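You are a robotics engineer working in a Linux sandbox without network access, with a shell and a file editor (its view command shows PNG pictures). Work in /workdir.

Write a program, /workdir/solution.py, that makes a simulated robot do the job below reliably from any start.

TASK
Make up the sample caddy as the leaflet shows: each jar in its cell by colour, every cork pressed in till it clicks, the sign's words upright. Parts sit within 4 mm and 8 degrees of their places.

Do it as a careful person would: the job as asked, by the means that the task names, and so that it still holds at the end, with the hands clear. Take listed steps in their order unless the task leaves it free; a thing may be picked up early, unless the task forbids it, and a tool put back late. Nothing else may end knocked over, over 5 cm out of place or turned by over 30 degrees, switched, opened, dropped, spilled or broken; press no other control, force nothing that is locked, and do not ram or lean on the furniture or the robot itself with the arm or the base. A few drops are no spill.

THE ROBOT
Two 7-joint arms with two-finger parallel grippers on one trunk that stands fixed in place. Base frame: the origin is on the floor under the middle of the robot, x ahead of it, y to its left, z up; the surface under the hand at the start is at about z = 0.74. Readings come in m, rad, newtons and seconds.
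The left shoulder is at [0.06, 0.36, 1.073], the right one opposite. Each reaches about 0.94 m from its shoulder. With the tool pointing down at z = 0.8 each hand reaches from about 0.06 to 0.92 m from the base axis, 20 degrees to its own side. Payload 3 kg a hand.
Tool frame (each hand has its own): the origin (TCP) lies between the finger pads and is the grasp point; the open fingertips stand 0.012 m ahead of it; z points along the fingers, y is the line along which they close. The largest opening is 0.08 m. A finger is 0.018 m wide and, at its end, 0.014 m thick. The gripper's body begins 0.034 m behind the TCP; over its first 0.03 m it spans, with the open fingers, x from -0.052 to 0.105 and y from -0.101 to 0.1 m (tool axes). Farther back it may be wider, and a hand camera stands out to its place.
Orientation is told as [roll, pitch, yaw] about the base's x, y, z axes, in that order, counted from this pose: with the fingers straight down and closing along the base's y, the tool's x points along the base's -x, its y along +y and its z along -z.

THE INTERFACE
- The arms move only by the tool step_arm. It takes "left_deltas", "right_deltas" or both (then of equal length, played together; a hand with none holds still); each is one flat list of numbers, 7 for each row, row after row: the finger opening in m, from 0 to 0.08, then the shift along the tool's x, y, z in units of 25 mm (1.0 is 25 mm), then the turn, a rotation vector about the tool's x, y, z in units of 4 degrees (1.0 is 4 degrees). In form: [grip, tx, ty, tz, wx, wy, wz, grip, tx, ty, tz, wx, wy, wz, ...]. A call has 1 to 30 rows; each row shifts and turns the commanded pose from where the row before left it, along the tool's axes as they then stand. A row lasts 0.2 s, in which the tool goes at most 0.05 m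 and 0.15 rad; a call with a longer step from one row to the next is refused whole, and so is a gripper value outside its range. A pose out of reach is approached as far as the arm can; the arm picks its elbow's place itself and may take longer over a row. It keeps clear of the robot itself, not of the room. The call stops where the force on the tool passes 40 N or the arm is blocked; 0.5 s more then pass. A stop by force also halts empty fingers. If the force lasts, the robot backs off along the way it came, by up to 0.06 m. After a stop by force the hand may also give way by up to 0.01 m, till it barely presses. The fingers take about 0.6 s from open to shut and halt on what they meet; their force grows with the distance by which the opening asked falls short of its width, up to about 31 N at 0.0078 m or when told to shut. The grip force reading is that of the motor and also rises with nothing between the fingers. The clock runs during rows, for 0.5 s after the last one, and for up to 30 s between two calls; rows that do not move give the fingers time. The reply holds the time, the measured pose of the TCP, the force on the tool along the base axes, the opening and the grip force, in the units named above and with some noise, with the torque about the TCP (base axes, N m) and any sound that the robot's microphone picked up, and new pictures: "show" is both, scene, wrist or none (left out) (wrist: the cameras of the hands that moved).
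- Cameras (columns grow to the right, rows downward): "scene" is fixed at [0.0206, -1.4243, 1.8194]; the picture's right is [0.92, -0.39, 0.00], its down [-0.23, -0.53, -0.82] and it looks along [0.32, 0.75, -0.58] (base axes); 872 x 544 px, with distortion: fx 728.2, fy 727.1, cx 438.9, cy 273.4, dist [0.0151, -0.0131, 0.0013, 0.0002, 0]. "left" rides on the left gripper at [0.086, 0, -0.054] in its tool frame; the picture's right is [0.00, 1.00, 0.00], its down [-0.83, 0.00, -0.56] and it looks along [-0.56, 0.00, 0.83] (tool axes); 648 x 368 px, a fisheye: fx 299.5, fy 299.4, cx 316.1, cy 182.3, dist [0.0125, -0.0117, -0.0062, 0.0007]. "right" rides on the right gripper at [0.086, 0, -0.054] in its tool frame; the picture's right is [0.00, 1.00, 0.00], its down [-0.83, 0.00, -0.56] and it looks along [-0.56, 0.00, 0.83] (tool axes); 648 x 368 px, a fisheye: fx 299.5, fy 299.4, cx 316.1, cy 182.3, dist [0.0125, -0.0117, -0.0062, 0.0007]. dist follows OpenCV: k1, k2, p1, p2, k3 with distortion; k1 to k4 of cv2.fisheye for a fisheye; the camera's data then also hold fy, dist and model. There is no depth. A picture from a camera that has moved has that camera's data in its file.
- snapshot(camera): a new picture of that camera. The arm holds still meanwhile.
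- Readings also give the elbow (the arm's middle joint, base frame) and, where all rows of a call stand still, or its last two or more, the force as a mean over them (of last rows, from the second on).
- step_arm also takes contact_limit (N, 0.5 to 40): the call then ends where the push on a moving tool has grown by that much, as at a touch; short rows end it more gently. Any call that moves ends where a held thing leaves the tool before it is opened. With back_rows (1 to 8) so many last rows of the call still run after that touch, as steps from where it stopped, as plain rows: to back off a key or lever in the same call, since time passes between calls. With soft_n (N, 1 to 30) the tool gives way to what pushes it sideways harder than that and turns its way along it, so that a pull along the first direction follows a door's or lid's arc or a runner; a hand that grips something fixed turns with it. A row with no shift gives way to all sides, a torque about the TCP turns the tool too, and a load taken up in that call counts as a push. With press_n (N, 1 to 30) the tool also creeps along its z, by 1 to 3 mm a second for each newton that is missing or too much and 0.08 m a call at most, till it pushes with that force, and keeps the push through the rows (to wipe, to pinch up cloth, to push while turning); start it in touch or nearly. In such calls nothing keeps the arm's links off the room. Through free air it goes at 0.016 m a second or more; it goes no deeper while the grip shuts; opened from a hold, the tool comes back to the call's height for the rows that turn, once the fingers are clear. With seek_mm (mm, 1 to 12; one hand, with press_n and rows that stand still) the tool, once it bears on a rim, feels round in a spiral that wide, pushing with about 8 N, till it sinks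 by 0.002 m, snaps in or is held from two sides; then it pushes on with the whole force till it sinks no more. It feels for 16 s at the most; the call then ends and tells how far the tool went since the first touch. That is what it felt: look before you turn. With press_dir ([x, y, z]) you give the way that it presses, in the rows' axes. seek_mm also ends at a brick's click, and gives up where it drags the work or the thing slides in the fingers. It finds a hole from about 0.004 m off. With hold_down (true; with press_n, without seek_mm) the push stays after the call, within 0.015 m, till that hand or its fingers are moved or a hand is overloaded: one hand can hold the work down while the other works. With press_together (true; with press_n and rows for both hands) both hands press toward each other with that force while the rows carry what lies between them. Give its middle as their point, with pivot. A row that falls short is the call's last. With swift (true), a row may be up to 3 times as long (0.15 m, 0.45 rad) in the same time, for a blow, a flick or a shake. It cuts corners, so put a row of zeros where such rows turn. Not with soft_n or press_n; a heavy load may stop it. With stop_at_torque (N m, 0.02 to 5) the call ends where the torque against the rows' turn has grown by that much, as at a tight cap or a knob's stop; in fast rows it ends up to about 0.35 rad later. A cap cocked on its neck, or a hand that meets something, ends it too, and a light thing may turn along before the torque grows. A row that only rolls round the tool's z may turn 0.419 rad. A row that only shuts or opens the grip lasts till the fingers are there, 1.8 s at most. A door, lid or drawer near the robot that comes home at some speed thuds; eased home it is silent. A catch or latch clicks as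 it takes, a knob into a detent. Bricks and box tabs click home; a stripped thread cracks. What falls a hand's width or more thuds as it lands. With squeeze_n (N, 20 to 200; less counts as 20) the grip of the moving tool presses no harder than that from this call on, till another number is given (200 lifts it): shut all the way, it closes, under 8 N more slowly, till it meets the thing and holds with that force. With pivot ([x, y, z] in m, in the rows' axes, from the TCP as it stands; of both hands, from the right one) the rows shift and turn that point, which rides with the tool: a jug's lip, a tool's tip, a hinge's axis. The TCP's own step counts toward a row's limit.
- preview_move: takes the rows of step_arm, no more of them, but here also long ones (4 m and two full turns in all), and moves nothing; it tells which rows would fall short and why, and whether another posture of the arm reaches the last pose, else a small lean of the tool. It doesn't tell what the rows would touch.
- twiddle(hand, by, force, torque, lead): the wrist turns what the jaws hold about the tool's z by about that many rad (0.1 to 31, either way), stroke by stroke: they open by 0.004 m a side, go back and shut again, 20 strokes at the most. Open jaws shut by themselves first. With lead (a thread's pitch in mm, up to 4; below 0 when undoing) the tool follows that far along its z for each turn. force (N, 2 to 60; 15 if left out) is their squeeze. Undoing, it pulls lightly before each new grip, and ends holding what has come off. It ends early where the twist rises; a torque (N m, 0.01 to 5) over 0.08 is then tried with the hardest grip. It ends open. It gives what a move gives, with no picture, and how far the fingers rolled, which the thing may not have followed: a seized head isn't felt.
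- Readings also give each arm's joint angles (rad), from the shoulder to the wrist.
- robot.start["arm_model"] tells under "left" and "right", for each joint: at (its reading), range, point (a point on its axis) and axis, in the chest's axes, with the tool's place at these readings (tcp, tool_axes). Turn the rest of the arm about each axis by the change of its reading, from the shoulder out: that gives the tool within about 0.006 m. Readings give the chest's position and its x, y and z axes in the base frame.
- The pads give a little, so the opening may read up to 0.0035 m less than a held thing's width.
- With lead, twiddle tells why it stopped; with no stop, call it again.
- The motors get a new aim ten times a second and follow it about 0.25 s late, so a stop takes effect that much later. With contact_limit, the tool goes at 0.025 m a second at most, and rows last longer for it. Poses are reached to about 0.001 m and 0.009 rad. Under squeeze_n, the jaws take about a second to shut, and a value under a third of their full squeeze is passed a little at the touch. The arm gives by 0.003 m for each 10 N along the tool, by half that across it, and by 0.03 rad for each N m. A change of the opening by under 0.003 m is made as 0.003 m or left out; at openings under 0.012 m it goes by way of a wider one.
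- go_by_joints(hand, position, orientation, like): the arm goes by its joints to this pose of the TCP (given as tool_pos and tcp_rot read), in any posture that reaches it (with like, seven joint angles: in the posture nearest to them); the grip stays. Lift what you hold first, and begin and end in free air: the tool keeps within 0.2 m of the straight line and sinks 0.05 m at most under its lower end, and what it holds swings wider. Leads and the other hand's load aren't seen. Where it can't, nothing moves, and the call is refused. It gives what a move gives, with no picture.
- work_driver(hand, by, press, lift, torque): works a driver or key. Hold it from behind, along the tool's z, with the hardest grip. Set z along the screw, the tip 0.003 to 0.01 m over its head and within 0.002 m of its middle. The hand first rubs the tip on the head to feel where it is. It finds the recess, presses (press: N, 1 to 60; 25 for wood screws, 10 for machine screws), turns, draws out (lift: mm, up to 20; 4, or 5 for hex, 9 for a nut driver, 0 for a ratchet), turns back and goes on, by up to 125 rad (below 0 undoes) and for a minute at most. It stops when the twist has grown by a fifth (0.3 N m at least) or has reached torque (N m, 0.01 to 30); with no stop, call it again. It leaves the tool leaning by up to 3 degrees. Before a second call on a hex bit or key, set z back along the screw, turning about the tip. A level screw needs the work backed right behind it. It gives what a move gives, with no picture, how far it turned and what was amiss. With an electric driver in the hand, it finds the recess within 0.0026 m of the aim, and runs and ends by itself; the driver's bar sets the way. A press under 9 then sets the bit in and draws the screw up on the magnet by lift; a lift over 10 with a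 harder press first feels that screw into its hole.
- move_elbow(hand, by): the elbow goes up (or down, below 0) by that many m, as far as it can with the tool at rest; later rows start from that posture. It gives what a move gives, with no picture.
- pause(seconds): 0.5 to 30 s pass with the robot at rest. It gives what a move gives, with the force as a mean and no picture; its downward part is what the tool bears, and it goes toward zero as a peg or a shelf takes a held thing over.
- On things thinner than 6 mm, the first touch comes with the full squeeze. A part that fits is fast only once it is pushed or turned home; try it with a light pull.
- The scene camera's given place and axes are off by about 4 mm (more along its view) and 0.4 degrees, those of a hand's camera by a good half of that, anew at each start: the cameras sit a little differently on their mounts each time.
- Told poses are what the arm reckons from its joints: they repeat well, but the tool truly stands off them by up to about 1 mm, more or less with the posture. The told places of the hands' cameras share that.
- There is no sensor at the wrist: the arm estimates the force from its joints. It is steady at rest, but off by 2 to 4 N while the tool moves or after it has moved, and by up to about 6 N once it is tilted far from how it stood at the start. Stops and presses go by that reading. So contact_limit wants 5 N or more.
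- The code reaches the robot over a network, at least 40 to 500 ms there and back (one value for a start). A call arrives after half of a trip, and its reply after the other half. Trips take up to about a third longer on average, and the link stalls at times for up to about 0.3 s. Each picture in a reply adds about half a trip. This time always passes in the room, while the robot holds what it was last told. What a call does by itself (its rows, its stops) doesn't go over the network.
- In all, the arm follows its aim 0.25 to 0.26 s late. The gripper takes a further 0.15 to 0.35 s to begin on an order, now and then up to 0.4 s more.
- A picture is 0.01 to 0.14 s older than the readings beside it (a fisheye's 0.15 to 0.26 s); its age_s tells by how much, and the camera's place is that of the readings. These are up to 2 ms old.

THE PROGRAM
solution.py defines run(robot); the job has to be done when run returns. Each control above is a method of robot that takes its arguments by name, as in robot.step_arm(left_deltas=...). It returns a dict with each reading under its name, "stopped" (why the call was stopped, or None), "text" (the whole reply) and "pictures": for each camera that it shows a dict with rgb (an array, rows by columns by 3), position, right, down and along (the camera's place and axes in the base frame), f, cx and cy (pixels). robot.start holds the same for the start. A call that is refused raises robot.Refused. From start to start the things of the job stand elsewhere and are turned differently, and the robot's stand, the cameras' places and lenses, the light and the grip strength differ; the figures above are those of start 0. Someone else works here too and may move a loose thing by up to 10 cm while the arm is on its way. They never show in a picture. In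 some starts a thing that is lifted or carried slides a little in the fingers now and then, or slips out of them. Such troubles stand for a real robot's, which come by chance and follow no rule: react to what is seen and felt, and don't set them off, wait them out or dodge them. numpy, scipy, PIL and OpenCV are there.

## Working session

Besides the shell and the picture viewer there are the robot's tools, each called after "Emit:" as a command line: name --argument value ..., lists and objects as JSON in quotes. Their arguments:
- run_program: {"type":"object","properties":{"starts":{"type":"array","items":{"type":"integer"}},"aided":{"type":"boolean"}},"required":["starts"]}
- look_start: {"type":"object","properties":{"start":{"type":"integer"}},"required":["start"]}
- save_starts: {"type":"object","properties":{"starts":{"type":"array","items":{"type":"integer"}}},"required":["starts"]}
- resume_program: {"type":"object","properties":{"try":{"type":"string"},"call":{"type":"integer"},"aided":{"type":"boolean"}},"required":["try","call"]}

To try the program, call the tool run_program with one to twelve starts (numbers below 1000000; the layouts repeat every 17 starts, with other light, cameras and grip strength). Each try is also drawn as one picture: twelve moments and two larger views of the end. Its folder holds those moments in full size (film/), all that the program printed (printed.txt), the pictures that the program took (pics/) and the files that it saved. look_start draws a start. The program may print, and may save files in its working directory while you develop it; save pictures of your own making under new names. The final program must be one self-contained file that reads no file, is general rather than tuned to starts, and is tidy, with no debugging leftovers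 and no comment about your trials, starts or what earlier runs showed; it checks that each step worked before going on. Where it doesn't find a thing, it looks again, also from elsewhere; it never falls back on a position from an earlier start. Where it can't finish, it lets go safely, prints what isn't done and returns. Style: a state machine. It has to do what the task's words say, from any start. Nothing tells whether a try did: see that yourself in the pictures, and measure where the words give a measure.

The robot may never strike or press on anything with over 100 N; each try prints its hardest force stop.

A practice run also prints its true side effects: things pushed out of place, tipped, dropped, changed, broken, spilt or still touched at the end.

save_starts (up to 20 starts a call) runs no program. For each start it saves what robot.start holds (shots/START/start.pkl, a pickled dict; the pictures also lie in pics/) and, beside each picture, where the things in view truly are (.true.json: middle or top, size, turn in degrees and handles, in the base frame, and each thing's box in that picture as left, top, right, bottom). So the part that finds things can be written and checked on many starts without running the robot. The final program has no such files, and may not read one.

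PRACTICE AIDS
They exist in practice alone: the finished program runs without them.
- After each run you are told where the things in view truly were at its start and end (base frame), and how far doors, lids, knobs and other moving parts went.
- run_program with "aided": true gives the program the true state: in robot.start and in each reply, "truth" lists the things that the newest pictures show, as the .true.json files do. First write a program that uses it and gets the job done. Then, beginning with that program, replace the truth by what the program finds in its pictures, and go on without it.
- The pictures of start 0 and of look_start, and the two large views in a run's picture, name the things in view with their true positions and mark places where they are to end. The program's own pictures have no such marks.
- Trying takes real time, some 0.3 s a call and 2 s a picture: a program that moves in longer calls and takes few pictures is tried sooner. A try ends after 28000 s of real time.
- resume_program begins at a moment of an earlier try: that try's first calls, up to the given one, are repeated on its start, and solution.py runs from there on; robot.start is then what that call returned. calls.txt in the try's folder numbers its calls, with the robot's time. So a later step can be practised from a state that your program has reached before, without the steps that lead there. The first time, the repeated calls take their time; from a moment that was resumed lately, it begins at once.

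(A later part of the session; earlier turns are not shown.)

```bash
cd /workdir; cat src/k_job.py
```

```text
# ------------------------------------------------------------------ the job

class State(enum.Enum):
    """Each state is run by the method of Job that bears its name."""
    SURVEY = enum.auto()
    BRING_CADDY = enum.auto()
    CALIBRATE = enum.auto()
    FETCH_RACK = enum.auto()
    LIFT_SIGN = enum.auto()
    CHOOSE = enum.auto()
    UNRACK = enum.auto()
    FIND = enum.auto()
    PICK_CORK = enum.auto()
    MAKE_WAY = enum.auto()
    TAKE = enum.auto()
    STAND_UP = enum.auto()
    INSERT = enum.auto()
    PRESS = enum.auto()
    CHECK = enum.auto()
    FIND_FALLEN = enum.auto()
    RETRIEVE = enum.auto()
    LAY_OUT = enum.auto()
    TIP_UP = enum.auto()
    DRAG = enum.auto()
    RETURN_RACK = enum.auto()
    RECOVER = enum.auto()
    GIVE_UP = enum.auto()
    FINISH = enum.auto()
    END = enum.auto()


class Job(Retriever):
    WORK_SPOT = (0.40, 0.02)
    RACK_WITHIN = 0.845
    PATIENCE = 10
    TIME_LIMIT = 3000

    def __init__(self, robot):
        super().__init__(robot)
        self.part, self.arm = None, self.right
        self.rack_trail, self.surveys = [], 0
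        self.resume, self.troubles, self.given_up = None, collections.Counter(), set()

    def run(self):
        state = State.SURVEY
        while state is not State.END:
            try:
                state = getattr(self, state.name.lower())()
            except Trouble as trouble:
                state = self.after(trouble, state)

    def after(self, trouble, state):
        """The state that follows a trouble."""
        if state in (State.SURVEY, State.BRING_CADDY, State.CALIBRATE):
            self.resume = State.SURVEY
        elif state in (State.FETCH_RACK, State.LIFT_SIGN, State.RETURN_RACK):
            self.resume = state
        elif state is not State.RECOVER:
            self.resume = State.CHOOSE
        self.troubles[self.resume, self.part] += 1
        if self.troubles[self.resume, self.part] <= self.PATIENCE:
            return State.RECOVER
        print(f"Giving up: {trouble}.")
        return State.GIVE_UP if self.resume is State.CHOOSE and state is not State.GIVE_UP else State.FINISH

    def holder(self, thing):
        return next((arm for arm in self.rig.arms if arm.load is thing), None)

    def idle_arm(self, point):
        """Of the hands that are empty, the one whose shoulder is nearest to a point."""
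        return min(self.rig.arms, key=lambda arm: (arm.load is not None, np.linalg.norm(arm.shoulder - point)))

    def look_for(self, spot):
        """Two looks at a spot, by an empty hand."""
        arm = self.idle_arm(spot)
        self.make_room(arm)
        arm.opening = 0.08
        return self.look_about(arm, spot)

    def usual_arms(self, thing):
        """Jars stand on the left and all else on the right."""
        return (self.left, self.right) if thing.shape is JAR else (self.right, self.left)

    # ---- making ready

    def survey(self):
        scene = self.scene
        scene.overview = views = self.look_over(self.surveys)
        self.surveys += 1
        scene.area = find_table(views)
        if scene.area is None:
            raise Trouble("the table is not seen")
        (rack_score, rack), (board_score, board) = find_boards(views, scene.area)
        caddy_score, caddy = find_caddy(views, scene.area)
        if rack_score < 0.45 or caddy_score < 0.55:
            raise Trouble("the caddy or the rack is not seen")
        scene.set_rack(rack)
        scene.set_caddy(caddy)
        self.rack_trail = [origin(rack)]
        scene.room = [(room_shape(scene.area), np.eye(4))]
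        scene.see_leaflet(views)
        scene.boards = [board] if board_score > 0.4 else []
        for jar in scene.jars.values():
            scene.see_jar(jar, views)
        return State.BRING_CADDY

    def work_place(self):
        """A free place for the caddy near the middle, not close under a shoulder and well away from jars that lie."""
        scene = self.scene
        for room in ((0.08, 0.125), (0.072, 0.108)):
            spots = free_spots(scene.overview, (0.30, 0.56, -0.36, 0.36), room, self.WORK_SPOT)
            if len(spots):
                cost = np.linalg.norm(spots[:, :2] - self.WORK_SPOT, axis=1)
                for arm in self.rig.arms:
                    cost += 3 * np.maximum(0, 0.39 - np.linalg.norm((spots - arm.shoulder)[:, :2], axis=1))
                for jar in scene.jars.values():
                    if jar.sure and angle(jar.pose[:3, 2], Z) > 40:
                        cost += 2 * np.maximum(0, 0.14 - CADDY.distance(apply(turn(Z, 90), jar.centre - spots)))
                return frame(spots[cost.argmin()]) @ turn(Z, -90)
        raise Trouble("there is no room for the caddy")

    def bring_caddy(self):
        """Sets the caddy down where both hands reach it, with the sign's slot at the back."""
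        scene, caddy = self.scene, self.scene.caddy
        if (abs(wrapped(heading(caddy.pose[:3, 0]) + 90)) < 10 and origin(caddy.pose)[0] < 0.47
                and abs(origin(caddy.pose)[1]) < 0.15):
            return State.CALIBRATE
        goal = self.work_place()
        options = []
        for arm, wall, flip, tilt in itertools.product(self.rig.arms, (-0.060, 0.0525), (0, 180), (0, 15, -15)):
            grip = face_grip((0.008, wall, CADDY_TOP - 0.008), flip, tilt)
            if arm.reaches(goal @ grip) and self.can_grasp(arm, caddy.pose @ grip, 0.05, caddy):
                options.append((-abs(tilt) - 100 * max(0.68, arm.stretch(caddy.pose @ grip))
                                - 0.01 * abs(arm.wrist_turn(goal @ grip)), (arm, grip)))
        if not options:
            raise Trouble("the caddy offers no grip")
        arm, grip = best(options)[1]
        self.make_room(arm)
        arm.opening = 0.05
        scene.see_caddy(self.fly(arm, backed(caddy.pose @ grip, 0.09), look=True))
        self.close_on(arm, caddy, caddy.pose @ grip, (0.006, 0.028))
        start, end = arm.aim, goal @ inverse(arm.hold)
        across = moved(start, origin(goal) - origin(caddy.pose))
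        for height in (0.042, 0.08):
            route = [moved(pose, height * Z) for pose in (start, across, end)]
            if min(gap((CADDY, pose @ arm.hold), scene.bodies(caddy)) for pose in arm.way(route, 0.02)) > 0.008:
                break
        arm.creep(route[0], 30)
        arm.go(*route[1:], moved(end, 0.012 * Z), step=0.025)
        arm.creep(moved(end, -0.001 * Z), 14)
        arm.release(0.05)
        arm.go(backed(arm.aim))
        scene.set_caddy(goal)
        return State.CALIBRATE

    def calibrate(self):
        """Each camera learns how it sits on its hand, from three looks at the caddy."""
        scene, caddy = self.scene, self.scene.caddy
        for arm in sorted(self.rig.arms, key=lambda each: np.linalg.norm(origin(each.aim) - caddy.centre)):
            self.make_room(arm)
            arm.opening = 0.08
            views = []
            for yaw in (150, 75, -10):
                views += self.fly(arm, looking_at(apply(caddy.pose, (0, 0, CADDY_TOP)), -yaw * arm.outward, 0.17), True)
            rough = settle(CADDY, caddy.pose, views, 0.012, (-3, 0, 3))[1]
            mount, pose = fit_mount(CADDY, rough, views)
            if min(match(CADDY, pose, [view])[0] for view in views) < 0.72:
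                raise Trouble("the looks at the caddy disagree")
            arm.mount = mount
            scene.set_caddy(pose)
        return State.FETCH_RACK

    def fetch_rack(self):
        """Draws the rack near if the sign stands out of reach."""
        spot = origin(self.scene.rack.pose)
        if spot[0] > self.RACK_WITHIN:
            self.slide_rack([np.r_[self.RACK_WITHIN - 0.01, spot[1:]]])
        return State.LIFT_SIGN

    def lift_sign(self):
        """The sign stands in the way of a hand that takes the dividers, so it is picked up early."""
        sign = self.scene.sign
        if sign.in_rack is not None:
            self.make_room(self.right)
            self.take_from_rack(sign, usual_grip(SIGN, self.right.outward), PLATE_WIDTHS)
            self.draw_out(self.right, 0.035)
        return State.CHOOSE

    # ---- a part's way into the caddy

    def choose(self):
        """The next part in the leaflet's order has its turn; a sign that has fallen is first picked up, if it can be."""
        scene = self.scene
        waiting = [part for part in scene.parts if part.stage is not Stage.DONE and part not in self.given_up]
        if not waiting:
            self.part = None
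            return State.RETURN_RACK
        fallen = scene.sign in waiting and not any(arm.load for arm in self.rig.arms)
        self.part = part = scene.sign if fallen and self.troubles[State.CHOOSE, scene.sign] < 3 else waiting[0]
        if self.rig.reply["time_s"] > self.TIME_LIMIT:
            return State.GIVE_UP
        if self.holder(part):
            self.arm = self.holder(part)
            return State.INSERT
        if part.stage is not Stage.LOOSE:
            return State.PRESS
        if part.in_rack is not None:
            return State.UNRACK
        if part.shape not in (JAR, CORK):
            return State.RETRIEVE if part.sure else State.FIND_FALLEN
        if part.sure:
            return State.TAKE
        return State.PICK_CORK if part.shape is CORK and part.pose is None and scene.loose_corks else State.FIND

    def unrack(self):
        part, self.arm = self.part, self.right
        part.insertions = 0
        self.free(self.arm)
        spoon = part.shape is SPOON
        self.take_from_rack(part, usual_grip(part.shape, self.arm.outward), (0.002, 0.013) if spoon else PLATE_WIDTHS)
        self.draw_out(self.arm, 0.035 if spoon else 0.02)
        return State.INSERT

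    def find(self):
        """Looks for a jar or a cork: first about the place where it was, then over the table, each time from elsewhere."""
        scene, part = self.scene, self.part
        if part.pose is not None:
            spot, part.pose = np.r_[part.centre[:2], TABLE + 0.02], None
            views = self.look_for(spot)
        else:
            arm = self.usual_arms(part)[part.searches % 3 == 2]
            self.free(arm)
            part.searches += 1
            views = self.look_over_side(arm, part.searches - 1)
        if part.shape is JAR:
            scene.see_jar(part, views)
        else:
            scene.see_corks(views)
        if not part.sure and not (part.shape is CORK and scene.loose_corks):
            raise Trouble(f"the {part.name} is not found")
        return State.CHOOSE

    def pick_cork(self):
        """Any cork fits any jar, so the likeliest one that is plain to grip comes next."""
        corks = self.scene.loose_corks
        cork = next((cork for arm, cork in itertools.product(self.usual_arms(self.part), corks)
                     if self.round_grip(arm, cork)), corks[0])
        corks.remove(cork)
        self.part.seen_at(cork.pose)
        return State.TAKE

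    def make_way(self):
        """Gets at a jar or a cork that is far off or hemmed in, if need be by sliding the rack aside."""
        scene, part = self.scene, self.part
        self.arm = arm = min(self.rig.arms, key=lambda each: np.linalg.norm(each.shoulder - part.centre))
        self.free(arm)
        views = self.look_about(arm, part.centre, 0.2)
        scene.see_leaflet(views)
        scene.see_round(part, views)
        part.hard_grips += 1
        in_the_way = not self.round_grip(arm, part) and (
            scene.on_rack(part) or part.hard_grips > 1 or not self.cramped_grip(arm, part))
        if in_the_way and (trail := self.way_for_rack(arm, part)):
            start = origin(scene.rack.pose)
            riders = [thing for thing in (part, *scene.loose_corks) if scene.on_rack(thing)]
            self.rack_trail += [start, trail[0]]
            self.slide_rack(trail)
            for thing in riders:
                thing.pose = moved(thing.pose, origin(scene.rack.pose) - start)
            self.free(arm)
        self.take_round(arm, part)
        return State.STAND_UP

    def take(self):
        part = self.part
        part.insertions = 0
        arm = next((each for each in self.usual_arms(part) if self.round_grip(each, part)), None)
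        if arm is None:
            return State.MAKE_WAY
        self.arm = arm
        self.free(arm)
        self.take_round(arm, part)
        return State.STAND_UP if angle(part.pose[:3, 2], Z) > 12 else State.INSERT

    def stand_up(self):
        """A jar or a cork that is held aslant is set down, to be taken anew from above."""
        self.set_down(self.arm)
        self.part.set_downs += 1
        if self.part.set_downs > 3:
            raise Trouble(f"the {self.part.name} does not stand up")
        return State.CHOOSE

    def insert(self):
        scene, arm, part = self.scene, self.arm, self.part
        self.make_room(arm)
        if part.shape is CORK:
            part.seat = inverse(scene.caddy.pose) @ scene.jars[part.colour].pose @ ON_JAR
        seat = self.seat_of(arm, part)
        if seat is None or (part.shape in (JAR, CORK) and part.insertions > 1):
            return State.STAND_UP
        if part.shape in DIVIDERS and part.insertions:
            self.square_up(arm, part)
        home = self.hover(arm, part, seat)
        part.insertions, part.presses, self.rig.clicked = part.insertions + 1, 0, False
        if part is scene.sign:
            self.start_in_slot(arm, part, home)
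        else:
            self.line_up(arm, moved(home, part.entry * Z))
        self.sink(arm, part, home)
        arm.release(arm.width + 0.01)
        part.stage = Stage.PUT_IN
        arm.go(backed(arm.aim, 0.05) if part is scene.spoon else moved(arm.aim, 0.05 * Z))
        return State.PRESS

    def press(self):
        """Dividers and corks are pressed home; the other parts sink by their weight."""
        part = self.part
        if part.stage is Stage.PUT_IN and part.shape in (*DIVIDERS, CORK):
            part.presses += 1
            height = self.tamp(self.arm, part, 30 if part.shape is CORK else 10 * part.presses)
            part.pose = moved(self.scene.caddy.pose @ part.seat, height * Z)
            if height < -0.004:
                part.stage = Stage.LOOSE
                raise part.missed("is not in its place")
            if height > 0.0025 or (part.shape is CORK and not self.rig.clicked and part.presses < 3):
                part.stage = Stage.PUT_IN if part.presses < 3 else Stage.LOOSE
                raise Trouble(f"the {part.name} is not home")
        part.stage = Stage.PRESSED
        return State.CHECK

    def check(self):
        """Looks whether the part sits in its place."""
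        scene, arm, part = self.scene, self.arm, self.part
        arm.opening = 0.08
        part.pose = scene.caddy.pose @ part.seat
        for yaws in ((-40, -20, 0), (20, 40, 0), (-90, -110, -70)):
            views = self.look_at(arm, part.centre, [yaw * arm.outward for yaw in yaws], 0.17)
            scene.see_caddy(views)
            score, pose = settle(part.shape, part.pose, views, 0.004, others=scene.near(part))
            if score > 0.45:
                part.pose, part.stage = pose, Stage.DONE
                return State.CHOOSE
        part.stage = Stage.LOOSE
        raise part.missed("is not in its place")

    # ---- a plate or the spoon that has fallen

    def find_fallen(self):
        """Looks about the place where the part was lost, then all round that; corks nearby have to be known too."""
        scene, part = self.scene, self.part
        aside = (0.13 if part.searches % 3 else 0.007 * part.searches) * turn(Z, 137 * part.searches)[:3, 0]
        spot = np.r_[part.centre[:2], TABLE + 0.02] + aside
        part.searches += 1
        views = self.look_for(spot)
        scene.see_fallen(part, views, spot, 0.1)
        part.searches = 0
        if any(cork.stage is Stage.LOOSE for cork in scene.corks):
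            scene.see_corks(views)
        return State.RETRIEVE

    def retrieve(self):
        """Measures the part from close by, and takes it if it lies well for that."""
        scene, part = self.scene, self.part
        self.arm = arm = self.idle_arm(part.centre) if part is scene.sign else self.right
        self.free(arm)
        arm.opening = 0.08
        views = self.look_about(arm, part.centre, 0.2)
        scene.see_surroundings(part, views)
        scene.see_fallen(part, views, part.centre, 0.033)
        if self.take_fallen(arm, part):
            part.insertions = int(part.shape in DIVIDERS)
            self.draw_out(arm, 0.035)
            return State.CHOOSE
        part.shifts += 1
        if part.shifts % 5 == 0:
            raise Trouble(f"the {part.name} offers no grip")
        return State.TIP_UP if part is scene.sign else State.LAY_OUT

    def lay_out(self):
        """Lays a divider on the caddy with its top edge jutting out, or the spoon where a hand has room."""
        arm, part = self.arm, self.part
        if part.shape is SPOON:
            beds = (frame(spot) @ turn(Z, yaw) for spot in self.spare_spots(arm, part, 0.055) for yaw in range(-90, 270, 30))
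            beds = (each for each in beds if self.can_touch(arm, part, each @ SPOON_SLANT, 0.03))
        elif abs(angle(part.pose[:3, 2], Z) - 90) > LEVEL:
            return State.DRAG
        else:
            beds = self.ledges(arm, part)
        if self.carry(arm, part, beds):
            return State.RETRIEVE
        if part.shape is SPOON:
            raise part.missed("offers no grip")
        return State.DRAG

    def tip_up(self):
        """Stands the sign up against the caddy, if it lies with its foot at a wall."""
        sign = self.part
        for wall in self.walls():
            foot = inverse(wall) @ sign.pose
            along, out, up = origin(foot)
            if abs(along) < 0.032 and -0.01 < out < 0.025 and up < 0.01 and angle(foot[:3, 2], Y) < 12:
                wall = wall @ shift(along, 0, 0)
                if found := self.lifting_arc(wall):
                    break
        else:
            return State.DRAG
        arm, arc = found
        self.make_room(arm)
        arm.opening = 0.06
        self.touch(arm, moved(arc[0], wall[:3, 1] * (out - 0.012)))
        lift = (origin(arm.aim) - origin(arc[0])) * Z
        for stretch in (arc[1:2], arc[2:6], arc[6:]):
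            arm.go(*[moved(pose, lift) for pose in stretch], step=0.004)
        arm.go(moved(arm.aim, 0.015 * wall[:3, 1]), moved(arm.aim, 0.015 * wall[:3, 1] + 0.05 * Z), step=0.01)
        sign.pose = wall @ shift(0, 0.002, 0) @ turn(X, 5)
        return State.RETRIEVE

    def drag(self):
        """Drags a plate down from what it leans on, a divider to where it can be pinched, the sign to a wall."""
        arm, part = self.arm, self.part
        feet = [wall @ shift(along, 0, 0) for wall in self.walls() for along in (0, 0.02, -0.02) if part.shape is SIGN]
        goals = [foot @ shift(0, SIGN.height / 2 + 0.004, 0) @ turn(Z, 180) for foot in feet if self.lifting_arc(foot)]

        def ending(there):
            if part.shape in DIVIDERS:
                return [] if self.pinches(arm, part, there) else None
            near = (goal for goal in goals if angle(goal[:3, 0], there[:3, 0]) < 12
                    and np.linalg.norm((origin(goal) - origin(there))[:2]) < 0.025)
            return next(([levelled(goal, origin(there)[2])] for goal in near), None)

        route = self.sliding_route(arm, part, self.fixtures(part), ending)
        if route is None and (part.shape in DIVIDERS or part.centre[2] > BOARD + 0.005):
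            route = self.sliding_route(arm, part, self.fixtures(part, *self.scene.loose_corks), ending)
        if route is None or slope(part.pose) > 55:
            raise Trouble(f"the {part.name} cannot be moved")
        self.slide(arm, part, route if part.centre[2] < TABLE + 0.005 else route[:7])
        return State.RETRIEVE

    # ---- troubles, and the end

    def recover(self):
        """Gets the hands clear, and looks anew for the caddy or the rack if they have moved."""
        scene = self.scene
        for arm in self.rig.arms:
            if arm.load in (scene.caddy, scene.rack):
                arm.creep(moved(arm.aim, Z * (TABLE - lowest([arm.load.body]) - 0.002)), 14)
                arm.release(0.032)
            if origin(arm.aim)[2] < 0.93:
                arm.creep(moved(arm.aim, 0.05 * Z), 25)
        if self.resume is not State.SURVEY:
            for thing, height, update in ((scene.caddy, TABLE, scene.set_caddy), (scene.rack, BOARD, scene.set_rack)):
                if not thing.sure:
                    score, pose = scan(thing.shape, levelled(thing.pose, height), self.look_for(thing.centre))
                    if score < 0.35:
                        raise Trouble(f"the {thing.name} is not found")
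                    update(pose)
        return self.resume

    def give_up(self):
        """Leaves a part out, with all that depends on it, and goes on with the rest."""
        self.given_up |= {part for part in self.scene.parts if part is self.part or self.part.shape in DIVIDERS
                          or (part.shape is CORK and part.colour == self.part.colour)}
        if self.holder(self.part):
            self.set_down(self.holder(self.part))
        return State.CHOOSE

    def return_rack(self):
        if np.linalg.norm(self.rack_trail[0] - origin(self.scene.rack.pose)) > 0.02:
            self.slide_rack(self.rack_trail[::-1])
        return State.FINISH

    def finish(self):
        missing = [part.name for part in self.scene.parts if part.stage is not Stage.DONE]
        if missing:
            print("Not done:", ", ".join(missing))
        for arm in self.rig.arms:
            with contextlib.suppress(Trouble):
                if arm.load:
                    self.set_down(arm)
                self.park(arm)
        return State.END


def run(robot):
    Job(robot).run()
```

```bash
cd /workdir; cat dev/drop.py dev/x7.py; cat dev/key.py; ls runs | grep 030
```

```text
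# ---- dev: forced drops.  _DROPS: {part name: rows of free flight after the grip at which it falls}
_DROPS={}; _flown=collections.Counter()
_play0=Rig.play
def _let_fall(rig,arm,way):
    log('  FORCED DROP',arm.load.name,len(way))
    rows=arm.rows(way)
    for k in range(max(0,len(way)-2),len(way)): rows[7*k]=0.012
    thing=arm.load; del _DROPS[thing.name]
    rig.call(rig.robot.step_arm,{arm:way},**{arm.side+'_deltas':rows})
    _play0(rig,{arm:[arm.aim]})
def _play_drop(rig,ways,look=False,**o):
    for arm,way in ways.items():
        if arm.load and arm.load.name in _DROPS and not o and len(way)>3:
            left=_DROPS[arm.load.name]-_flown[arm.load.name]; _flown[arm.load.name]+=len(way)
            if left<=len(way): _let_fall(rig,arm,way[:min(30,max(1,left))])
    return _play0(rig,ways,look,**o)
Rig.play=_play_drop
def _rng(robot): return np.random.default_rng(int(abs(robot.start['left_tool_pos'][0]*1e4+robot.start['pictures']['left']['f']*1e3)))
# ---- dev: random forced drops in the real state machine, short
def run(robot):
    _LOG[0]=open('log.txt','w'); g=_rng(robot)
    j=Job(Rec(robot,None)); _J[0]=j; s=j.scene
    j.given_up|=set(s.corks)|set(s.jars.values())|{s.spoon}
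    k=int(g.integers(3)); _DROPS[s.dividers[k].name]=int(g.integers(3,14))
    if g.random()<.7: _DROPS['sign']=int(g.integers(4,15))
    else: j.given_up-={s.spoon}; _DROPS['spoon']=int(g.integers(3,14))
    j.given_up|=set(s.dividers[k+1:])
    ch=Job.choose
    def choose(j):
        if j.holder(s.sign) and all(p.stage is Stage.DONE or p in j.given_up for p in s.parts[:-1]): return State.END
        if j.rig.robot.n>_CAP: return State.END
        return ch(j)
    Job.choose=choose
    log('PLAN',_DROPS); print(_DROPS)
    try: j.run()
    except Exception:
        log(traceback.format_exc()); print('EXC',traceback.format_exc().splitlines()[-1][:200])
    log('END'); print([p.name for p in s.parts if p.stage is Stage.DONE],'sign held',bool(j.holder(s.sign)))
_CAP=200
import sys,re
f='/workdir/runs/%s/log.txt'%sys.argv[1]; a=int(sys.argv[2]) if len(sys.argv)>2 else 0; b=int(sys.argv[3]) if len(sys.argv)>3 else 9999
out=[]; on=a>0; line=''
for l in open(f):
    m=re.match(r'\[ *(\d+) +([\d.]+) c\d+\] (.*)',l)
    if not m: continue
    n=int(m[1]); t=m[3].strip()
    if not a<=n<=b: continue
    if 'FORCED' in t: on=True; line+=' %d:%s'%(n,t)
    if not on: continue
    if t.startswith('=='):
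        s=t.split()[1]
        if s in ('recover','retrieve'): continue
        if s in ('pick_cork','take','find','make_way','stand_up') or ('jar' in t): continue
        line+=' %d:%s'%(n,s+('('+t.split()[2]+')' if s in('insert','unrack','give_up','check') and len(t.split())>2 else ''))
    elif t.startswith('TROUBLE'): line+=' !'+t[12:]
    elif t.startswith('see_fallen'):
        m=re.search(r'centre \[(.*?)\] lean (\S+) x-heading (\S+) top-heading (\S+)(.*)',t); c=[round(float(x)) for x in m[1].split()]
        e=re.search(r'truth \[(.*?)\] tilt (\S+)',m[5]); 
        print(line); line='  %d %s l%s t%s %s'%(n,' '.join(map(str,c)),m[2],m[4],('e%.0f/%s'%(sum(float(x)**2 for x in e[1].split())**.5,e[2]) if e else 'e?'))
    elif t.startswith('< scoop') or t.startswith('< take_standing') or t.startswith('< carry True'): line+=' '+t[1:].split()[0]
    elif 'passed its limit' in t: line+=' F40'
print(line)
030_start152
030_start153
030_start154
030_start155
030_start156
030_start157
030_start158
030_start159
030_start160
030_start161
030_start162
030_start163
```

```bash
cd /workdir; for s in 153 154 157; do echo "== $s"; python3 dev/key.py 030_start$s | cut -c1-220 | tail -70; done
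```

```text
== 153
 27:FORCED DROP sign 12 !sign has slipped out of the fingers 29:find_fallen
  31 469 -12 771 l92 t-165 e5/86
  33 470 -12 768 l87 t-166 e2/86 33:tip_up 33:drag
  41 451 24 758 l91 t-169 e2/90 41:tip_up 41:drag
  48 452 44 757 l91 t-169 e3/90 48:tip_up 48:drag
  55 453 58 743 l91 t-169 e2/90 55:tip_up 55:drag !sign cannot be moved
  58 453 58 743 l91 t-169 e2/90 !sign offers no grip
  61 453 58 743 l91 t-169 e2/90 61:tip_up 61:drag !sign cannot be moved 62:unrack(long) 69:insert(long) 69:FORCED DROP long divider 7 !long divider has slipped out of the fingers 72:find_fallen
  74 601 -220 750 l90 t-180 e1/90
  76 602 -220 750 l90 t-180 e2/90 76:lay_out carry
  87 460 -154 786 l90 t-0 e2/90 !long divider did not come between the fingers 95:find_fallen
  97 425 -156 780 l74 t29 e3/67
  99 425 -156 780 l74 t29 e3/67 99:lay_out 99:drag !long divider cannot be moved
  102 425 -156 780 l74 t29 e3/67 102:lay_out 102:drag !long divider cannot be moved
  105 425 -156 780 l74 t29 e3/67 105:lay_out 105:drag !long divider cannot be moved
  108 425 -156 780 l74 t29 e3/67 !long divider offers no grip
  111 425 -156 780 l74 t29 e3/67 111:lay_out 111:drag !long divider cannot be moved
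  114 425 -156 780 l74 t29 e3/67 114:lay_out 114:drag !long divider cannot be moved
  117 425 -156 780 l74 t29 e3/67 117:lay_out 117:drag !long divider cannot be moved
  120 425 -156 780 l74 t29 e3/67 120:lay_out 120:drag !long divider cannot be moved 120:give_up(long) 120:return_rack 120:finish
== 154
 27:FORCED DROP sign 8 !sign has slipped out of the fingers 29:find_fallen
  31 557 -57 762 l90 t-176 e2/90
  33 557 -57 762 l90 t-176 e2/90 33:tip_up 33:drag
  40 534 -56 762 l90 t-170 e2/90 40:tip_up 40:drag !sign cannot be moved
  43 534 -56 762 l90 t-170 e2/90 43:tip_up 43:drag !sign cannot be moved
  46 534 -56 762 l90 t-170 e2/90 46:tip_up 46:drag !sign cannot be moved 47:unrack(long) 53:insert(long) 60:press 65:check(long) 66:unrack(first) 72:insert(first) 72:FORCED DROP first short divider 11 !first short divide
  78 510 -12 779 l85 t140 e2/84
  81 509 -11 779 l85 t140 e2/84 81:lay_out !first short divider did not come between the fingers 88:find_fallen
  91 515 -20 751 l90 t-42 e2/90
  93 515 -20 751 l90 t138 e2/90 93:lay_out 93:drag !first short divider cannot be moved
  96 514 -21 756 l82 t-41 e5/90 96:lay_out 96:drag !first short divider cannot be moved
  99 514 -21 756 l98 t139 e5/90 99:lay_out 99:drag !first short divider cannot be moved
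  102 515 -21 756 l98 t139 e5/90 !first short divider offers no grip
  105 514 -21 756 l98 t139 e5/90 105:lay_out 105:drag !first short divider cannot be moved
  108 515 -21 756 l98 t139 e5/90 108:lay_out 108:drag !first short divider cannot be moved
  111 514 -21 756 l82 t-41 e5/90 111:lay_out 111:drag !first short divider cannot be moved
  114 514 -21 756 l98 t139 e5/90 114:lay_out 114:drag !first short divider cannot be moved
  117 514 -21 756 l98 t139 e5/90 !first short divider offers no grip 117:give_up(first) 117:return_rack 117:finish
== 157
 51:FORCED DROP sign 8 !sign has slipped out of the fingers 53:find_fallen
  55 582 -73 763 l91 t-162 e2/90
  57 583 -73 763 l91 t-162 e2/90 57:tip_up 57:drag
  65 598 5 762 l90 t-163 e17/89 65:tip_up 65:drag
  72 583 82 742 l90 t-171 e1/90 72:tip_up 72:drag
  82 427 183 742 l90 t179 e1/90 82:tip_up 82:drag
  90 420 193 742 l90 t167 e1/90 !sign offers no grip
  93 420 193 742 l90 t167 e1/90 93:tip_up 93:drag
  105 410 197 742 l90 t161 e1/90 105:tip_up 105:drag
  113 404 200 742 l90 t153 e1/90 113:tip_up 113:drag
  125 424 202 742 l90 t143 e2/90 125:tip_up 125:drag
  132 404 201 742 l90 t134 e1/90 !sign offers no grip
  135 404 201 742 l90 t134 e1/90 135:tip_up 135:drag
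  143 421 198 742 l90 t123 e1/90 143:tip_up 143:drag
  154 425 192 742 l90 t112 e1/90 154:tip_up 154:drag
  161 425 188 742 l90 t108 e1/90 161:tip_up 161:drag
  168 425 185 742 l90 t104 e1/90 !sign offers no grip 169:unrack(long) 176:insert(long) 183:press 188:check(long) 189:unrack(first) 195:insert(first) 195:FORCED DROP first short divider 3 !first short divider has slipped
  200 661 -170 750 l90 t178 e1/90
  202 661 -170 750 l90 t178 e1/90 202:lay_out 202:drag
  209 646 -169 749 l90 t179 e1/90 209:lay_out 209:drag
  216 647 -184 749 l90 t179 e1/90 216:lay_out 216:drag
  223 630 -201 749 l91 t180 e1/90 223:lay_out carry
  234 461 24 786 l91 t-0 e2/90 !first short divider did not come between the fingers
```

```bash
cd /workdir; cat dev/p.sh; bash dev/p.sh 030_start157 72 115 | cut -c1-230
```

```text
awk -v a=$2 -v b=$3 '{s=$0; sub(/^\[ */,"",s); n=s+0; if(n>=a&&n<=b) print}' /workdir/runs/$1/log.txt | grep -v "settle\|cork 0\|round 0\|fallen [01]\|top_grip None\|take_fallen" | sed 's/err \[[^]]*\] \[[^]]*\]//; s/j3 [-0-9.]*//; s/^\[ *\([0-9]*\) [^]]*\]/\1/; s/contact_limit/cl/' | cut -c1-${4:-150}
72   play l 14 L  [574.4 103.9 867.2]  w 80.1 F [-2.3, 0.6, 0.8]   | true [584 82 741] tilt 90 yaw -81.0
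72   see_fallen sign centre [583.0 82.2 741.5] lean 90 x-heading -81 top-heading -171  | vs truth [-1.0 0.2 0.5] tilt 90 yaw -81.0
72 == tip_up sign
72 == drag sign
73   play l 5   [583.3 81.3 768.5]  w 52.0 F [-1.0, -0.3, 0.3]   | true [584 82 741] tilt 90 yaw -81.0
74   play l 12  {'cl': 7} [583.9 81.7 755.4]  w 52.0 F [-0.7, -1.2, 0.0]   | true [584 82 741] tilt 90 yaw -81.0
74     TEXT ['stopped in row 12 (left hand): TOUCH']
75   play l 1   [584.5 81.1 755.4]  w 52.0 F [-1.4, -0.5, -0.8]   | true [584 82 741] tilt 90 yaw -81.0
79   play l 97  {'press_n': 6} [420.1 176.8 755.2]  w 52.0 F [-0.1, 2.1, 5.1]   | true [428 183 741] tilt 90 yaw -91.0
80   play l 2   [420.2 176.2 803.0]  w 52.0 F [-0.2, -0.4, 0.9]   | true [428 183 741] tilt 90 yaw -91.0
80   < slide None
80 == retrieve sign
81   play l 6 L  [419.2 181.4 866.2]  w 80.1 F [-1.8, -2.1, 0.1]   | true [428 183 741] tilt 90 yaw -91.0
82   play l 14 L  [416.4 176.7 866.6]  w 80.1 F [-1.8, -0.4, 1.0]   | true [428 183 741] tilt 90 yaw -91.0
82   see_caddy  | vs truth [-0.7 0.7 0.0] tilt 0 yaw -90.0
82   see_fallen sign centre [427.4 183.3 741.5] lean 90 x-heading -91 top-heading 179  | vs truth [-0.6 0.3 0.5] tilt 90 yaw -91.0
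82 == tip_up sign
82 == drag sign
83   play l 5   [427.5 183.2 770.6]  w 52.0 F [-1.7, -2.6, 0.2]   | true [428 183 741] tilt 90 yaw -91.0
84   play l 12  {'cl': 7} [427.8 183.4 755.3]  w 52.0 F [-1.3, -1.3, 5.1]   | true [428 183 741] tilt 90 yaw -91.0
85   play l 1   [427.9 183.4 755.3]  w 52.0 F [-0.8, -1.3, 5.1]   | true [428 183 741] tilt 90 yaw -91.0
87   play l 50  {'press_n': 6} [421.6 179.1 755.0]  w 51.7 F [0.9, 1.9, 8.6]   | true [421 192 741] tilt 90 yaw -103.0
88   play l 2   [420.8 179.5 802.9]  w 52.0 F [0.4, 0.6, 0.5]   | true [421 192 741] tilt 90 yaw -103.0
88   < slide None
88 == retrieve sign
89   play l 6 L  [419.7 183.0 866.5]  w 80.1 F [-2.1, -2.4, 0.2]   | true [421 192 741] tilt 90 yaw -103.0
90   play l 14 L  [417.2 178.4 866.7]  w 80.1 F [-2.0, -1.3, 1.6]   | true [421 192 741] tilt 90 yaw -103.0
90   see_caddy  | vs truth [-0.6 0.1 0.0] tilt 0 yaw -90.0
90   see_fallen sign centre [420.2 192.7 741.5] lean 90 x-heading -103 top-heading 167  | vs truth [-0.8 0.7 0.5] tilt 90 yaw -103.0
90 TROUBLE the sign offers no grip
90 == recover sign
91   play l 6  {'cl': 25} [416.9 178.1 915.9]  w 80.1 F [-1.4, -2.4, -0.6]   | true [421 192 741] tilt 90 yaw -103.0
91 == retrieve sign
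92   play l 13 L  [418.0 196.7 866.7]  w 80.1 F [-1.0, -1.6, 1.0]   | true [421 192 741] tilt 90 yaw -103.0
93   play l 14 L  [414.9 191.0 866.9]  w 80.1 F [-2.0, -1.1, 0.5]   | true [421 192 741] tilt 90 yaw -103.0
93   see_caddy  | vs truth [-0.6 0.5 0.0] tilt 0 yaw -90.0
93   see_fallen sign centre [420.3 192.8 741.5] lean 90 x-heading -103 top-heading 167  | vs truth [-0.7 0.8 0.5] tilt 90 yaw -103.0
93 == tip_up sign
93 == drag sign
94   play l 7   [420.2 191.7 770.4]  w 52.0 F [-2.4, -1.9, -1.2]   | true [421 192 741] tilt 90 yaw -103.0
95   play l 12  {'cl': 7} [420.2 192.5 755.2]  w 52.0 F [-1.8, -1.1, 1.1]   | true [421 192 741] tilt 90 yaw -103.0
95     TEXT ['stopped in row 12 (left hand): TOUCH']
96   play l 1   [420.2 192.5 755.3]  w 52.0 F [-1.8, -1.1, 1.2]   | true [421 192 741] tilt 90 yaw -103.0
98   play l 38  {'press_n': 6} [402.4 178.6 755.3]  w 52.0 F [0.6, 0.8, 8.0]   | true [410 196 741] tilt 90 yaw -109.0
99   play l 2   [401.2 178.3 803.3]  w 52.0 F [-0.3, -2.4, -0.1]   | true [410 196 741] tilt 90 yaw -109.0
99   < slide None
99 == retrieve sign
100   play l 3   [401.8 178.7 902.0]  w 80.1 F [-0.4, -0.8, -0.9]   | true [410 196 741] tilt 90 yaw -109.0
103   swivel left 1.11 -> 0.00 got 0.02 [-0.3 -0.2 -0.3]
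104   play l 5 L  [400.2 183.4 865.7]  w 80.1 F [-3.2, -1.5, 0.0]   | true [410 196 741] tilt 90 yaw -109.0
105   play l 14 L  [397.8 177.7 866.0]  w 80.1 F [-0.4, -0.2, 1.0]   | true [410 196 741] tilt 90 yaw -109.0
105   see_caddy  | vs truth [-0.6 0.0 0.0] tilt 0 yaw -90.0
105   see_fallen sign centre [409.6 196.8 741.5] lean 90 x-heading -109 top-heading 161  | vs truth [-0.4 0.8 0.5] tilt 90 yaw -109.0
105 == tip_up sign
105 == drag sign
106   play l 8   [409.9 196.8 768.8]  w 52.0 F [-0.9, -0.6, 0.7]   | true [410 196 741] tilt 90 yaw -109.0
107   play l 12  {'cl': 7} [409.9 197.2 755.2]  w 52.0 F [-2.3, -3.3, 1.6]   | true [410 196 741] tilt 90 yaw -109.0
107     TEXT ['stopped in row 12 (left hand): TOUCH']
108   play l 1   [409.9 197.2 755.2]  w 52.0 F [-2.0, -3.5, 1.3]   | true [410 196 741] tilt 90 yaw -109.0
110   play l 37  {'press_n': 6} [401.2 179.2 755.3]  w 51.9 F [-3.4, -0.7, 4.4]   | true [404 199 741] tilt 90 yaw -117.0
111   play l 2   [401.2 179.4 803.3]  w 52.0 F [-1.5, -1.4, -0.6]   | true [404 199 741] tilt 90 yaw -117.0
111   < slide None
111 == retrieve sign
112   play l 6 L  [399.3 182.9 866.8]  w 80.1 F [-1.5, -0.4, -1.2]   | true [404 199 741] tilt 90 yaw -117.0
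113   play l 14 L  [396.4 177.9 866.3]  w 80.1 F [-1.4, -1.6, -0.2]   | true [404 199 741] tilt 90 yaw -117.0
113   see_caddy  | vs truth [-0.7 0.7 0.0] tilt 0 yaw -90.0
113   see_fallen sign centre [403.8 199.9 741.5] lean 90 x-heading -117 top-heading 153  | vs truth [-0.2 0.9 0.5] tilt 90 yaw -117.0
113 == tip_up sign
113 == drag sign
114   play l 9   [403.6 199.1 769.3]  w 52.0 F [-1.5, -1.0, -0.4]   | true [404 199 741] tilt 90 yaw -117.0
115   play l 12  {'cl': 7} [403.9 199.0 755.3]  w 52.0 F [-1.9, -0.8, -0.1]   | true [404 199 741] tilt 90 yaw -116.0
115     TEXT ['stopped in row 12 (left hand): TOUCH']
```

```bash
cd /workdir; for s in 152 155 156 158 159 160 161 162 163; do echo "== $s"; python3 dev/key.py 030_start$s | cut -c1-200 | awk '{k=$0; sub(/^ *[0-9]+ /,"",k); gsub(/[0-9]+:/,"",k); if(k!=p) print; p=k}' | tail -40; done
```

```text
== 152
 70:FORCED DROP first short divider 11 !first short divider has slipped out of the fingers 73:find_fallen
  75 526 11 772 l86 t93 e1/87
  77 526 11 772 l86 t93 e1/87 77:lay_out carry
  88 443 -79 786 l87 t-89 e1/90 scoop 94:insert(first) 104:press 109:check(first) 110:unrack(spoon) 116:insert(spoon) 116:FORCED DROP spoon 10 !spoon has slipped out of the fingers 119:find_fallen
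  121 517 -143 745 l90 t85 e2/90
  123 517 -143 746 l90 t85 e2/90 123:lay_out !spoon offers no grip 124:find_fallen
  126 517 -143 745 l90 t85 e2/90
  128 517 -143 746 l89 t85 e2/90 128:lay_out !spoon offers no grip 129:find_fallen
  131 517 -143 745 l90 t85 e2/90
  133 517 -143 745 l90 t85 e2/90 133:lay_out !spoon offers no grip 134:find_fallen
  136 517 -143 745 l90 t85 e2/90
  138 516 -143 745 l90 t85 e2/90 138:lay_out !spoon offers no grip 139:find_fallen
  141 516 -144 747 l89 t85 e3/90
  143 516 -143 747 l89 t85 e3/90 !spoon offers no grip
  146 516 -143 747 l89 t85 e3/90 146:lay_out !spoon offers no grip 147:find_fallen
  149 517 -143 745 l89 t85 e2/90
  151 517 -143 745 l89 t85 e2/90 151:lay_out !spoon offers no grip 152:find_fallen
  154 517 -143 745 l90 t85 e2/90
  156 517 -143 745 l90 t85 e2/90 156:lay_out !spoon offers no grip 157:find_fallen
  159 517 -143 745 l90 t85 e2/90
  161 516 -143 747 l89 t85 e3/90 161:lay_out !spoon offers no grip 162:find_fallen
  164 517 -143 745 l90 t85 e2/90
  166 516 -143 747 l89 t85 e3/90 !spoon offers no grip 166:give_up(spoon)
== 155
 43:FORCED DROP long divider 8 !long divider has slipped out of the fingers 46:find_fallen
  48 593 -41 750 l90 t-175 e3/90
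  50 593 -42 750 l90 t-175 e4/90 50:lay_out carry
  61 379 -1 786 l90 t-90 e1/90 scoop 67:insert(long) 77:press 82:check(long) 83:unrack(spoon) 89:insert(spoon) 89:FORCED DROP spoon 6 !spoon has slipped out of the fingers 92:find_fallen
  94 588 -182 753 l90 t143 e2/90
  96 588 -182 753 l90 t142 e2/90 96:lay_out carry
  107 443 -269 746 l90 t59 e4/90 112:insert(spoon) 120:press 120:check(spoon)
== 156
 69:FORCED DROP first short divider 8 !first short divider has slipped out of the fingers 72:find_fallen
  74 571 -53 742 l90 t89 e1/90
  76 571 -54 742 l90 t89 e1/90 76:lay_out 76:drag
  83 589 -18 741 l90 t90 e1/90 83:lay_out carry
  94 394 -79 786 l90 t-90 e1/90 scoop 100:insert(first) 110:press 115:check(first) 116:unrack(spoon) 122:insert(spoon) 122:FORCED DROP spoon 5 !spoon has slipped out of the fingers 125:find_fallen
  127 603 -210 753 l90 t174 e2/90
  129 605 -205 753 l90 t175 e4/90 136:insert(spoon) 143:press 143:check(spoon)
== 158
 27:FORCED DROP sign 11 !sign has slipped out of the fingers 29:find_fallen
  31 494 -50 773 l60 t-180 e3/60
  33 495 -50 771 l60 t-180 e1/60 33:tip_up 33:drag
  40 504 -51 774 l75 t180 e8/63 40:tip_up 40:drag
  47 524 -50 743 l91 t-180 e3/90 47:tip_up 47:drag
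  56 552 2 742 l90 t135 e1/90 56:tip_up 56:drag
  66 539 21 742 l90 t98 e2/90 !sign offers no grip
  69 538 21 742 l90 t98 e1/90 69:tip_up 69:drag
  77 545 27 742 l90 t74 e2/90 77:tip_up 77:drag
  85 552 30 742 l90 t56 e2/90 85:tip_up 85:drag !sign cannot be moved
  88 552 30 742 l90 t56 e1/90 88:tip_up 88:drag !sign cannot be moved 89:unrack(long) 96:insert(long) 103:press 108:check(long) 109:unrack(first) 115:insert(first) 115:FORCED DROP first short divider 
  120 482 21 775 l89 t90 e2/90
  122 482 21 775 l89 t89 e2/90 122:lay_out carry
  133 398 -78 787 l89 t-89 e2/90 scoop 139:insert(first) 149:press 154:check(first)
  161 552 30 742 l90 t56 e2/90 !sign offers no grip
  164 552 30 742 l90 t56 e2/90 164:tip_up 164:drag !sign cannot be moved
  176 552 30 742 l90 t56 e2/90 !sign offers no grip
  179 552 30 742 l90 t56 e2/90 179:tip_up 179:drag !sign cannot be moved
  182 552 30 742 l90 t56 e2/90 182:tip_up 182:drag !sign cannot be moved 182:give_up(sign) 182:return_rack 182:finish
== 159
 28:FORCED DROP sign 13 !sign has slipped out of the fingers 30:find_fallen
  32 502 -11 768 l63 t179 e2/63
  34 502 -11 768 l63 t179 e2/63 34:tip_up 34:drag
  41 512 -11 774 l79 t180 e9/65 41:tip_up 41:drag
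  48 523 -20 746 l95 t179 e5/90 48:tip_up 48:drag !sign cannot be moved
  51 524 -20 743 l92 t179 e2/90 51:tip_up 51:drag !sign cannot be moved
  54 523 -20 743 l92 t179 e3/90 !sign offers no grip 55:unrack(long) 61:insert(long) 61:FORCED DROP long divider 3 !long divider has slipped out of the fingers 64:find_fallen !long divider is not foun
  68 774 -227 788 l63 t-126 e32/42
  70 772 -228 802 l54 t-122 e? 70:lay_out 70:drag !long divider cannot be moved
  73 775 -226 802 l54 t-127 e? 73:lay_out 73:drag !long divider cannot be moved
  76 772 -225 802 l126 t57 e? 76:lay_out 76:drag !long divider cannot be moved
  79 772 -227 802 l54 t-122 e? 79:lay_out 79:drag !long divider cannot be moved
  82 772 -228 802 l54 t-123 e? !long divider offers no grip
  85 775 -226 802 l54 t-127 e? 85:lay_out 85:drag !long divider cannot be moved
  88 773 -226 802 l54 t-124 e? 88:lay_out 88:drag !long divider cannot be moved
  91 775 -225 802 l54 t-127 e? 91:lay_out 91:drag !long divider cannot be moved 91:give_up(long) 91:return_rack 91:finish
== 160
 88:FORCED DROP second short divider 11 !second short divider has slipped out of the fingers 91:find_fallen
  93 496 -74 762 l20 t118 e4/19
  95 496 -73 762 l20 t118 e3/19 95:lay_out 95:drag !second short divider cannot be moved
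  107 496 -73 762 l20 t118 e3/19 !second short divider offers no grip
  110 496 -73 762 l20 t118 e3/19 110:lay_out 110:drag !second short divider cannot be moved
  122 496 -72 759 l21 t118 e2/19 !second short divider offers no grip 122:give_up(second)
== 161
 37:FORCED DROP sign 12 !sign has slipped out of the fingers 39:find_fallen
  42 498 -6 772 l65 t175 e2/65
  47 496 -4 772 l65 t175 e2/65 47:tip_up 47:drag
  55 524 92 742 l90 t180 e1/90 55:tip_up 55:drag
  64 430 184 742 l90 t178 e1/90 64:tip_up 64:drag
  72 427 193 742 l90 t168 e1/90 72:tip_up 72:drag
  80 424 198 742 l90 t159 e1/90 !sign offers no grip
  83 424 198 742 l90 t159 e1/90 83:tip_up 83:drag
  95 427 202 742 l90 t148 e2/90 95:tip_up 95:drag
  103 426 203 742 l90 t143 e1/90 103:tip_up 103:drag
  110 427 202 742 l90 t135 e1/90 110:tip_up 110:drag
  121 409 202 742 l90 t129 e1/90 !sign offers no grip
  124 410 201 742 l90 t129 e1/90 124:tip_up 124:drag
  131 410 200 742 l90 t124 e1/90 131:tip_up 131:drag
  138 411 197 742 l90 t118 e1/90 138:tip_up 138:drag
  149 410 191 742 l90 t109 e1/90 149:tip_up 149:drag
  156 408 188 742 l90 t105 e2/90 !sign offers no grip 157:unrack(long) 164:insert(long) 164:FORCED DROP long divider 7 !long divider has slipped out of the fingers 167:find_fallen
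  169 611 -91 750 l90 t172 e1/90
  171 611 -91 750 l90 t172 e1/90 171:lay_out carry
  186 399 -77 786 l90 t-91 e2/90 scoop 192:insert(long) 202:press 207:check(long)
== 162
 69:FORCED DROP first short divider 6 !first short divider has slipped out of the fingers 72:find_fallen
  74 629 -195 750 l90 t-165 e2/90
  76 629 -195 750 l90 t-165 e2/90 76:lay_out carry
  87 403 -78 786 l90 t-90 e2/90 scoop 93:insert(first) 103:press 108:check(first) 109:unrack(spoon) 115:insert(spoon) 115:FORCED DROP spoon 3 !spoon has slipped out of the fingers 118:find_fallen
  120 697 -374 753 l90 t134 e3/90
  122 698 -374 753 l84 t137 e3/90 122:lay_out carry
  133 452 -274 746 l90 t-89 e2/90 138:insert(spoon) 146:press 146:check(spoon)
== 163
 27:FORCED DROP sign 13 !sign has slipped out of the fingers 29:find_fallen
  31 486 -15 773 l57 t-180 e1/57
  33 486 -15 773 l57 t-180 e1/57 33:tip_up 33:drag
  41 522 24 742 l90 t-180 e2/90 41:tip_up 41:drag
  50 547 51 742 l90 t150 e2/90 50:tip_up 50:drag
  59 547 46 742 l90 t113 e1/90 59:tip_up 59:drag
  67 531 44 742 l90 t90 e2/90 !sign offers no grip
  70 530 44 742 l90 t90 e1/90 70:tip_up 70:drag
  78 535 43 742 l90 t84 e2/90 78:tip_up 78:drag
  86 548 48 742 l90 t64 e1/90 86:tip_up 86:drag
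  95 552 43 742 l90 t52 e3/90 95:tip_up 95:drag !sign cannot be moved
  98 551 44 742 l90 t52 e2/90 !sign offers no grip 99:unrack(long) 106:insert(long) 113:press 118:check(long) 119:unrack(first) 125:insert(first) 125:FORCED DROP first short divider 7 !first short div
  130 569 -100 758 l85 t129 e2/85
  132 569 -100 758 l85 t128 e1/85 132:lay_out carry
  144 394 -70 786 l86 t-90 e1/90 scoop 150:insert(first) 160:press 165:check(first)
  169 551 43 742 l90 t52 e2/90 169:tip_up 169:drag !sign cannot be moved
  181 551 43 742 l90 t52 e2/90 !sign offers no grip
  184 551 43 742 l90 t52 e2/90 184:tip_up 184:drag !sign cannot be moved
  190 551 43 742 l90 t52 e2/90 190:tip_up 190:drag
  197 551 54 742 l90 t51 e2/90 197:tip_up 197:drag
  204 551 52 742 l90 t42 e2/90 !sign offers no grip 204:give_up(sign)
```

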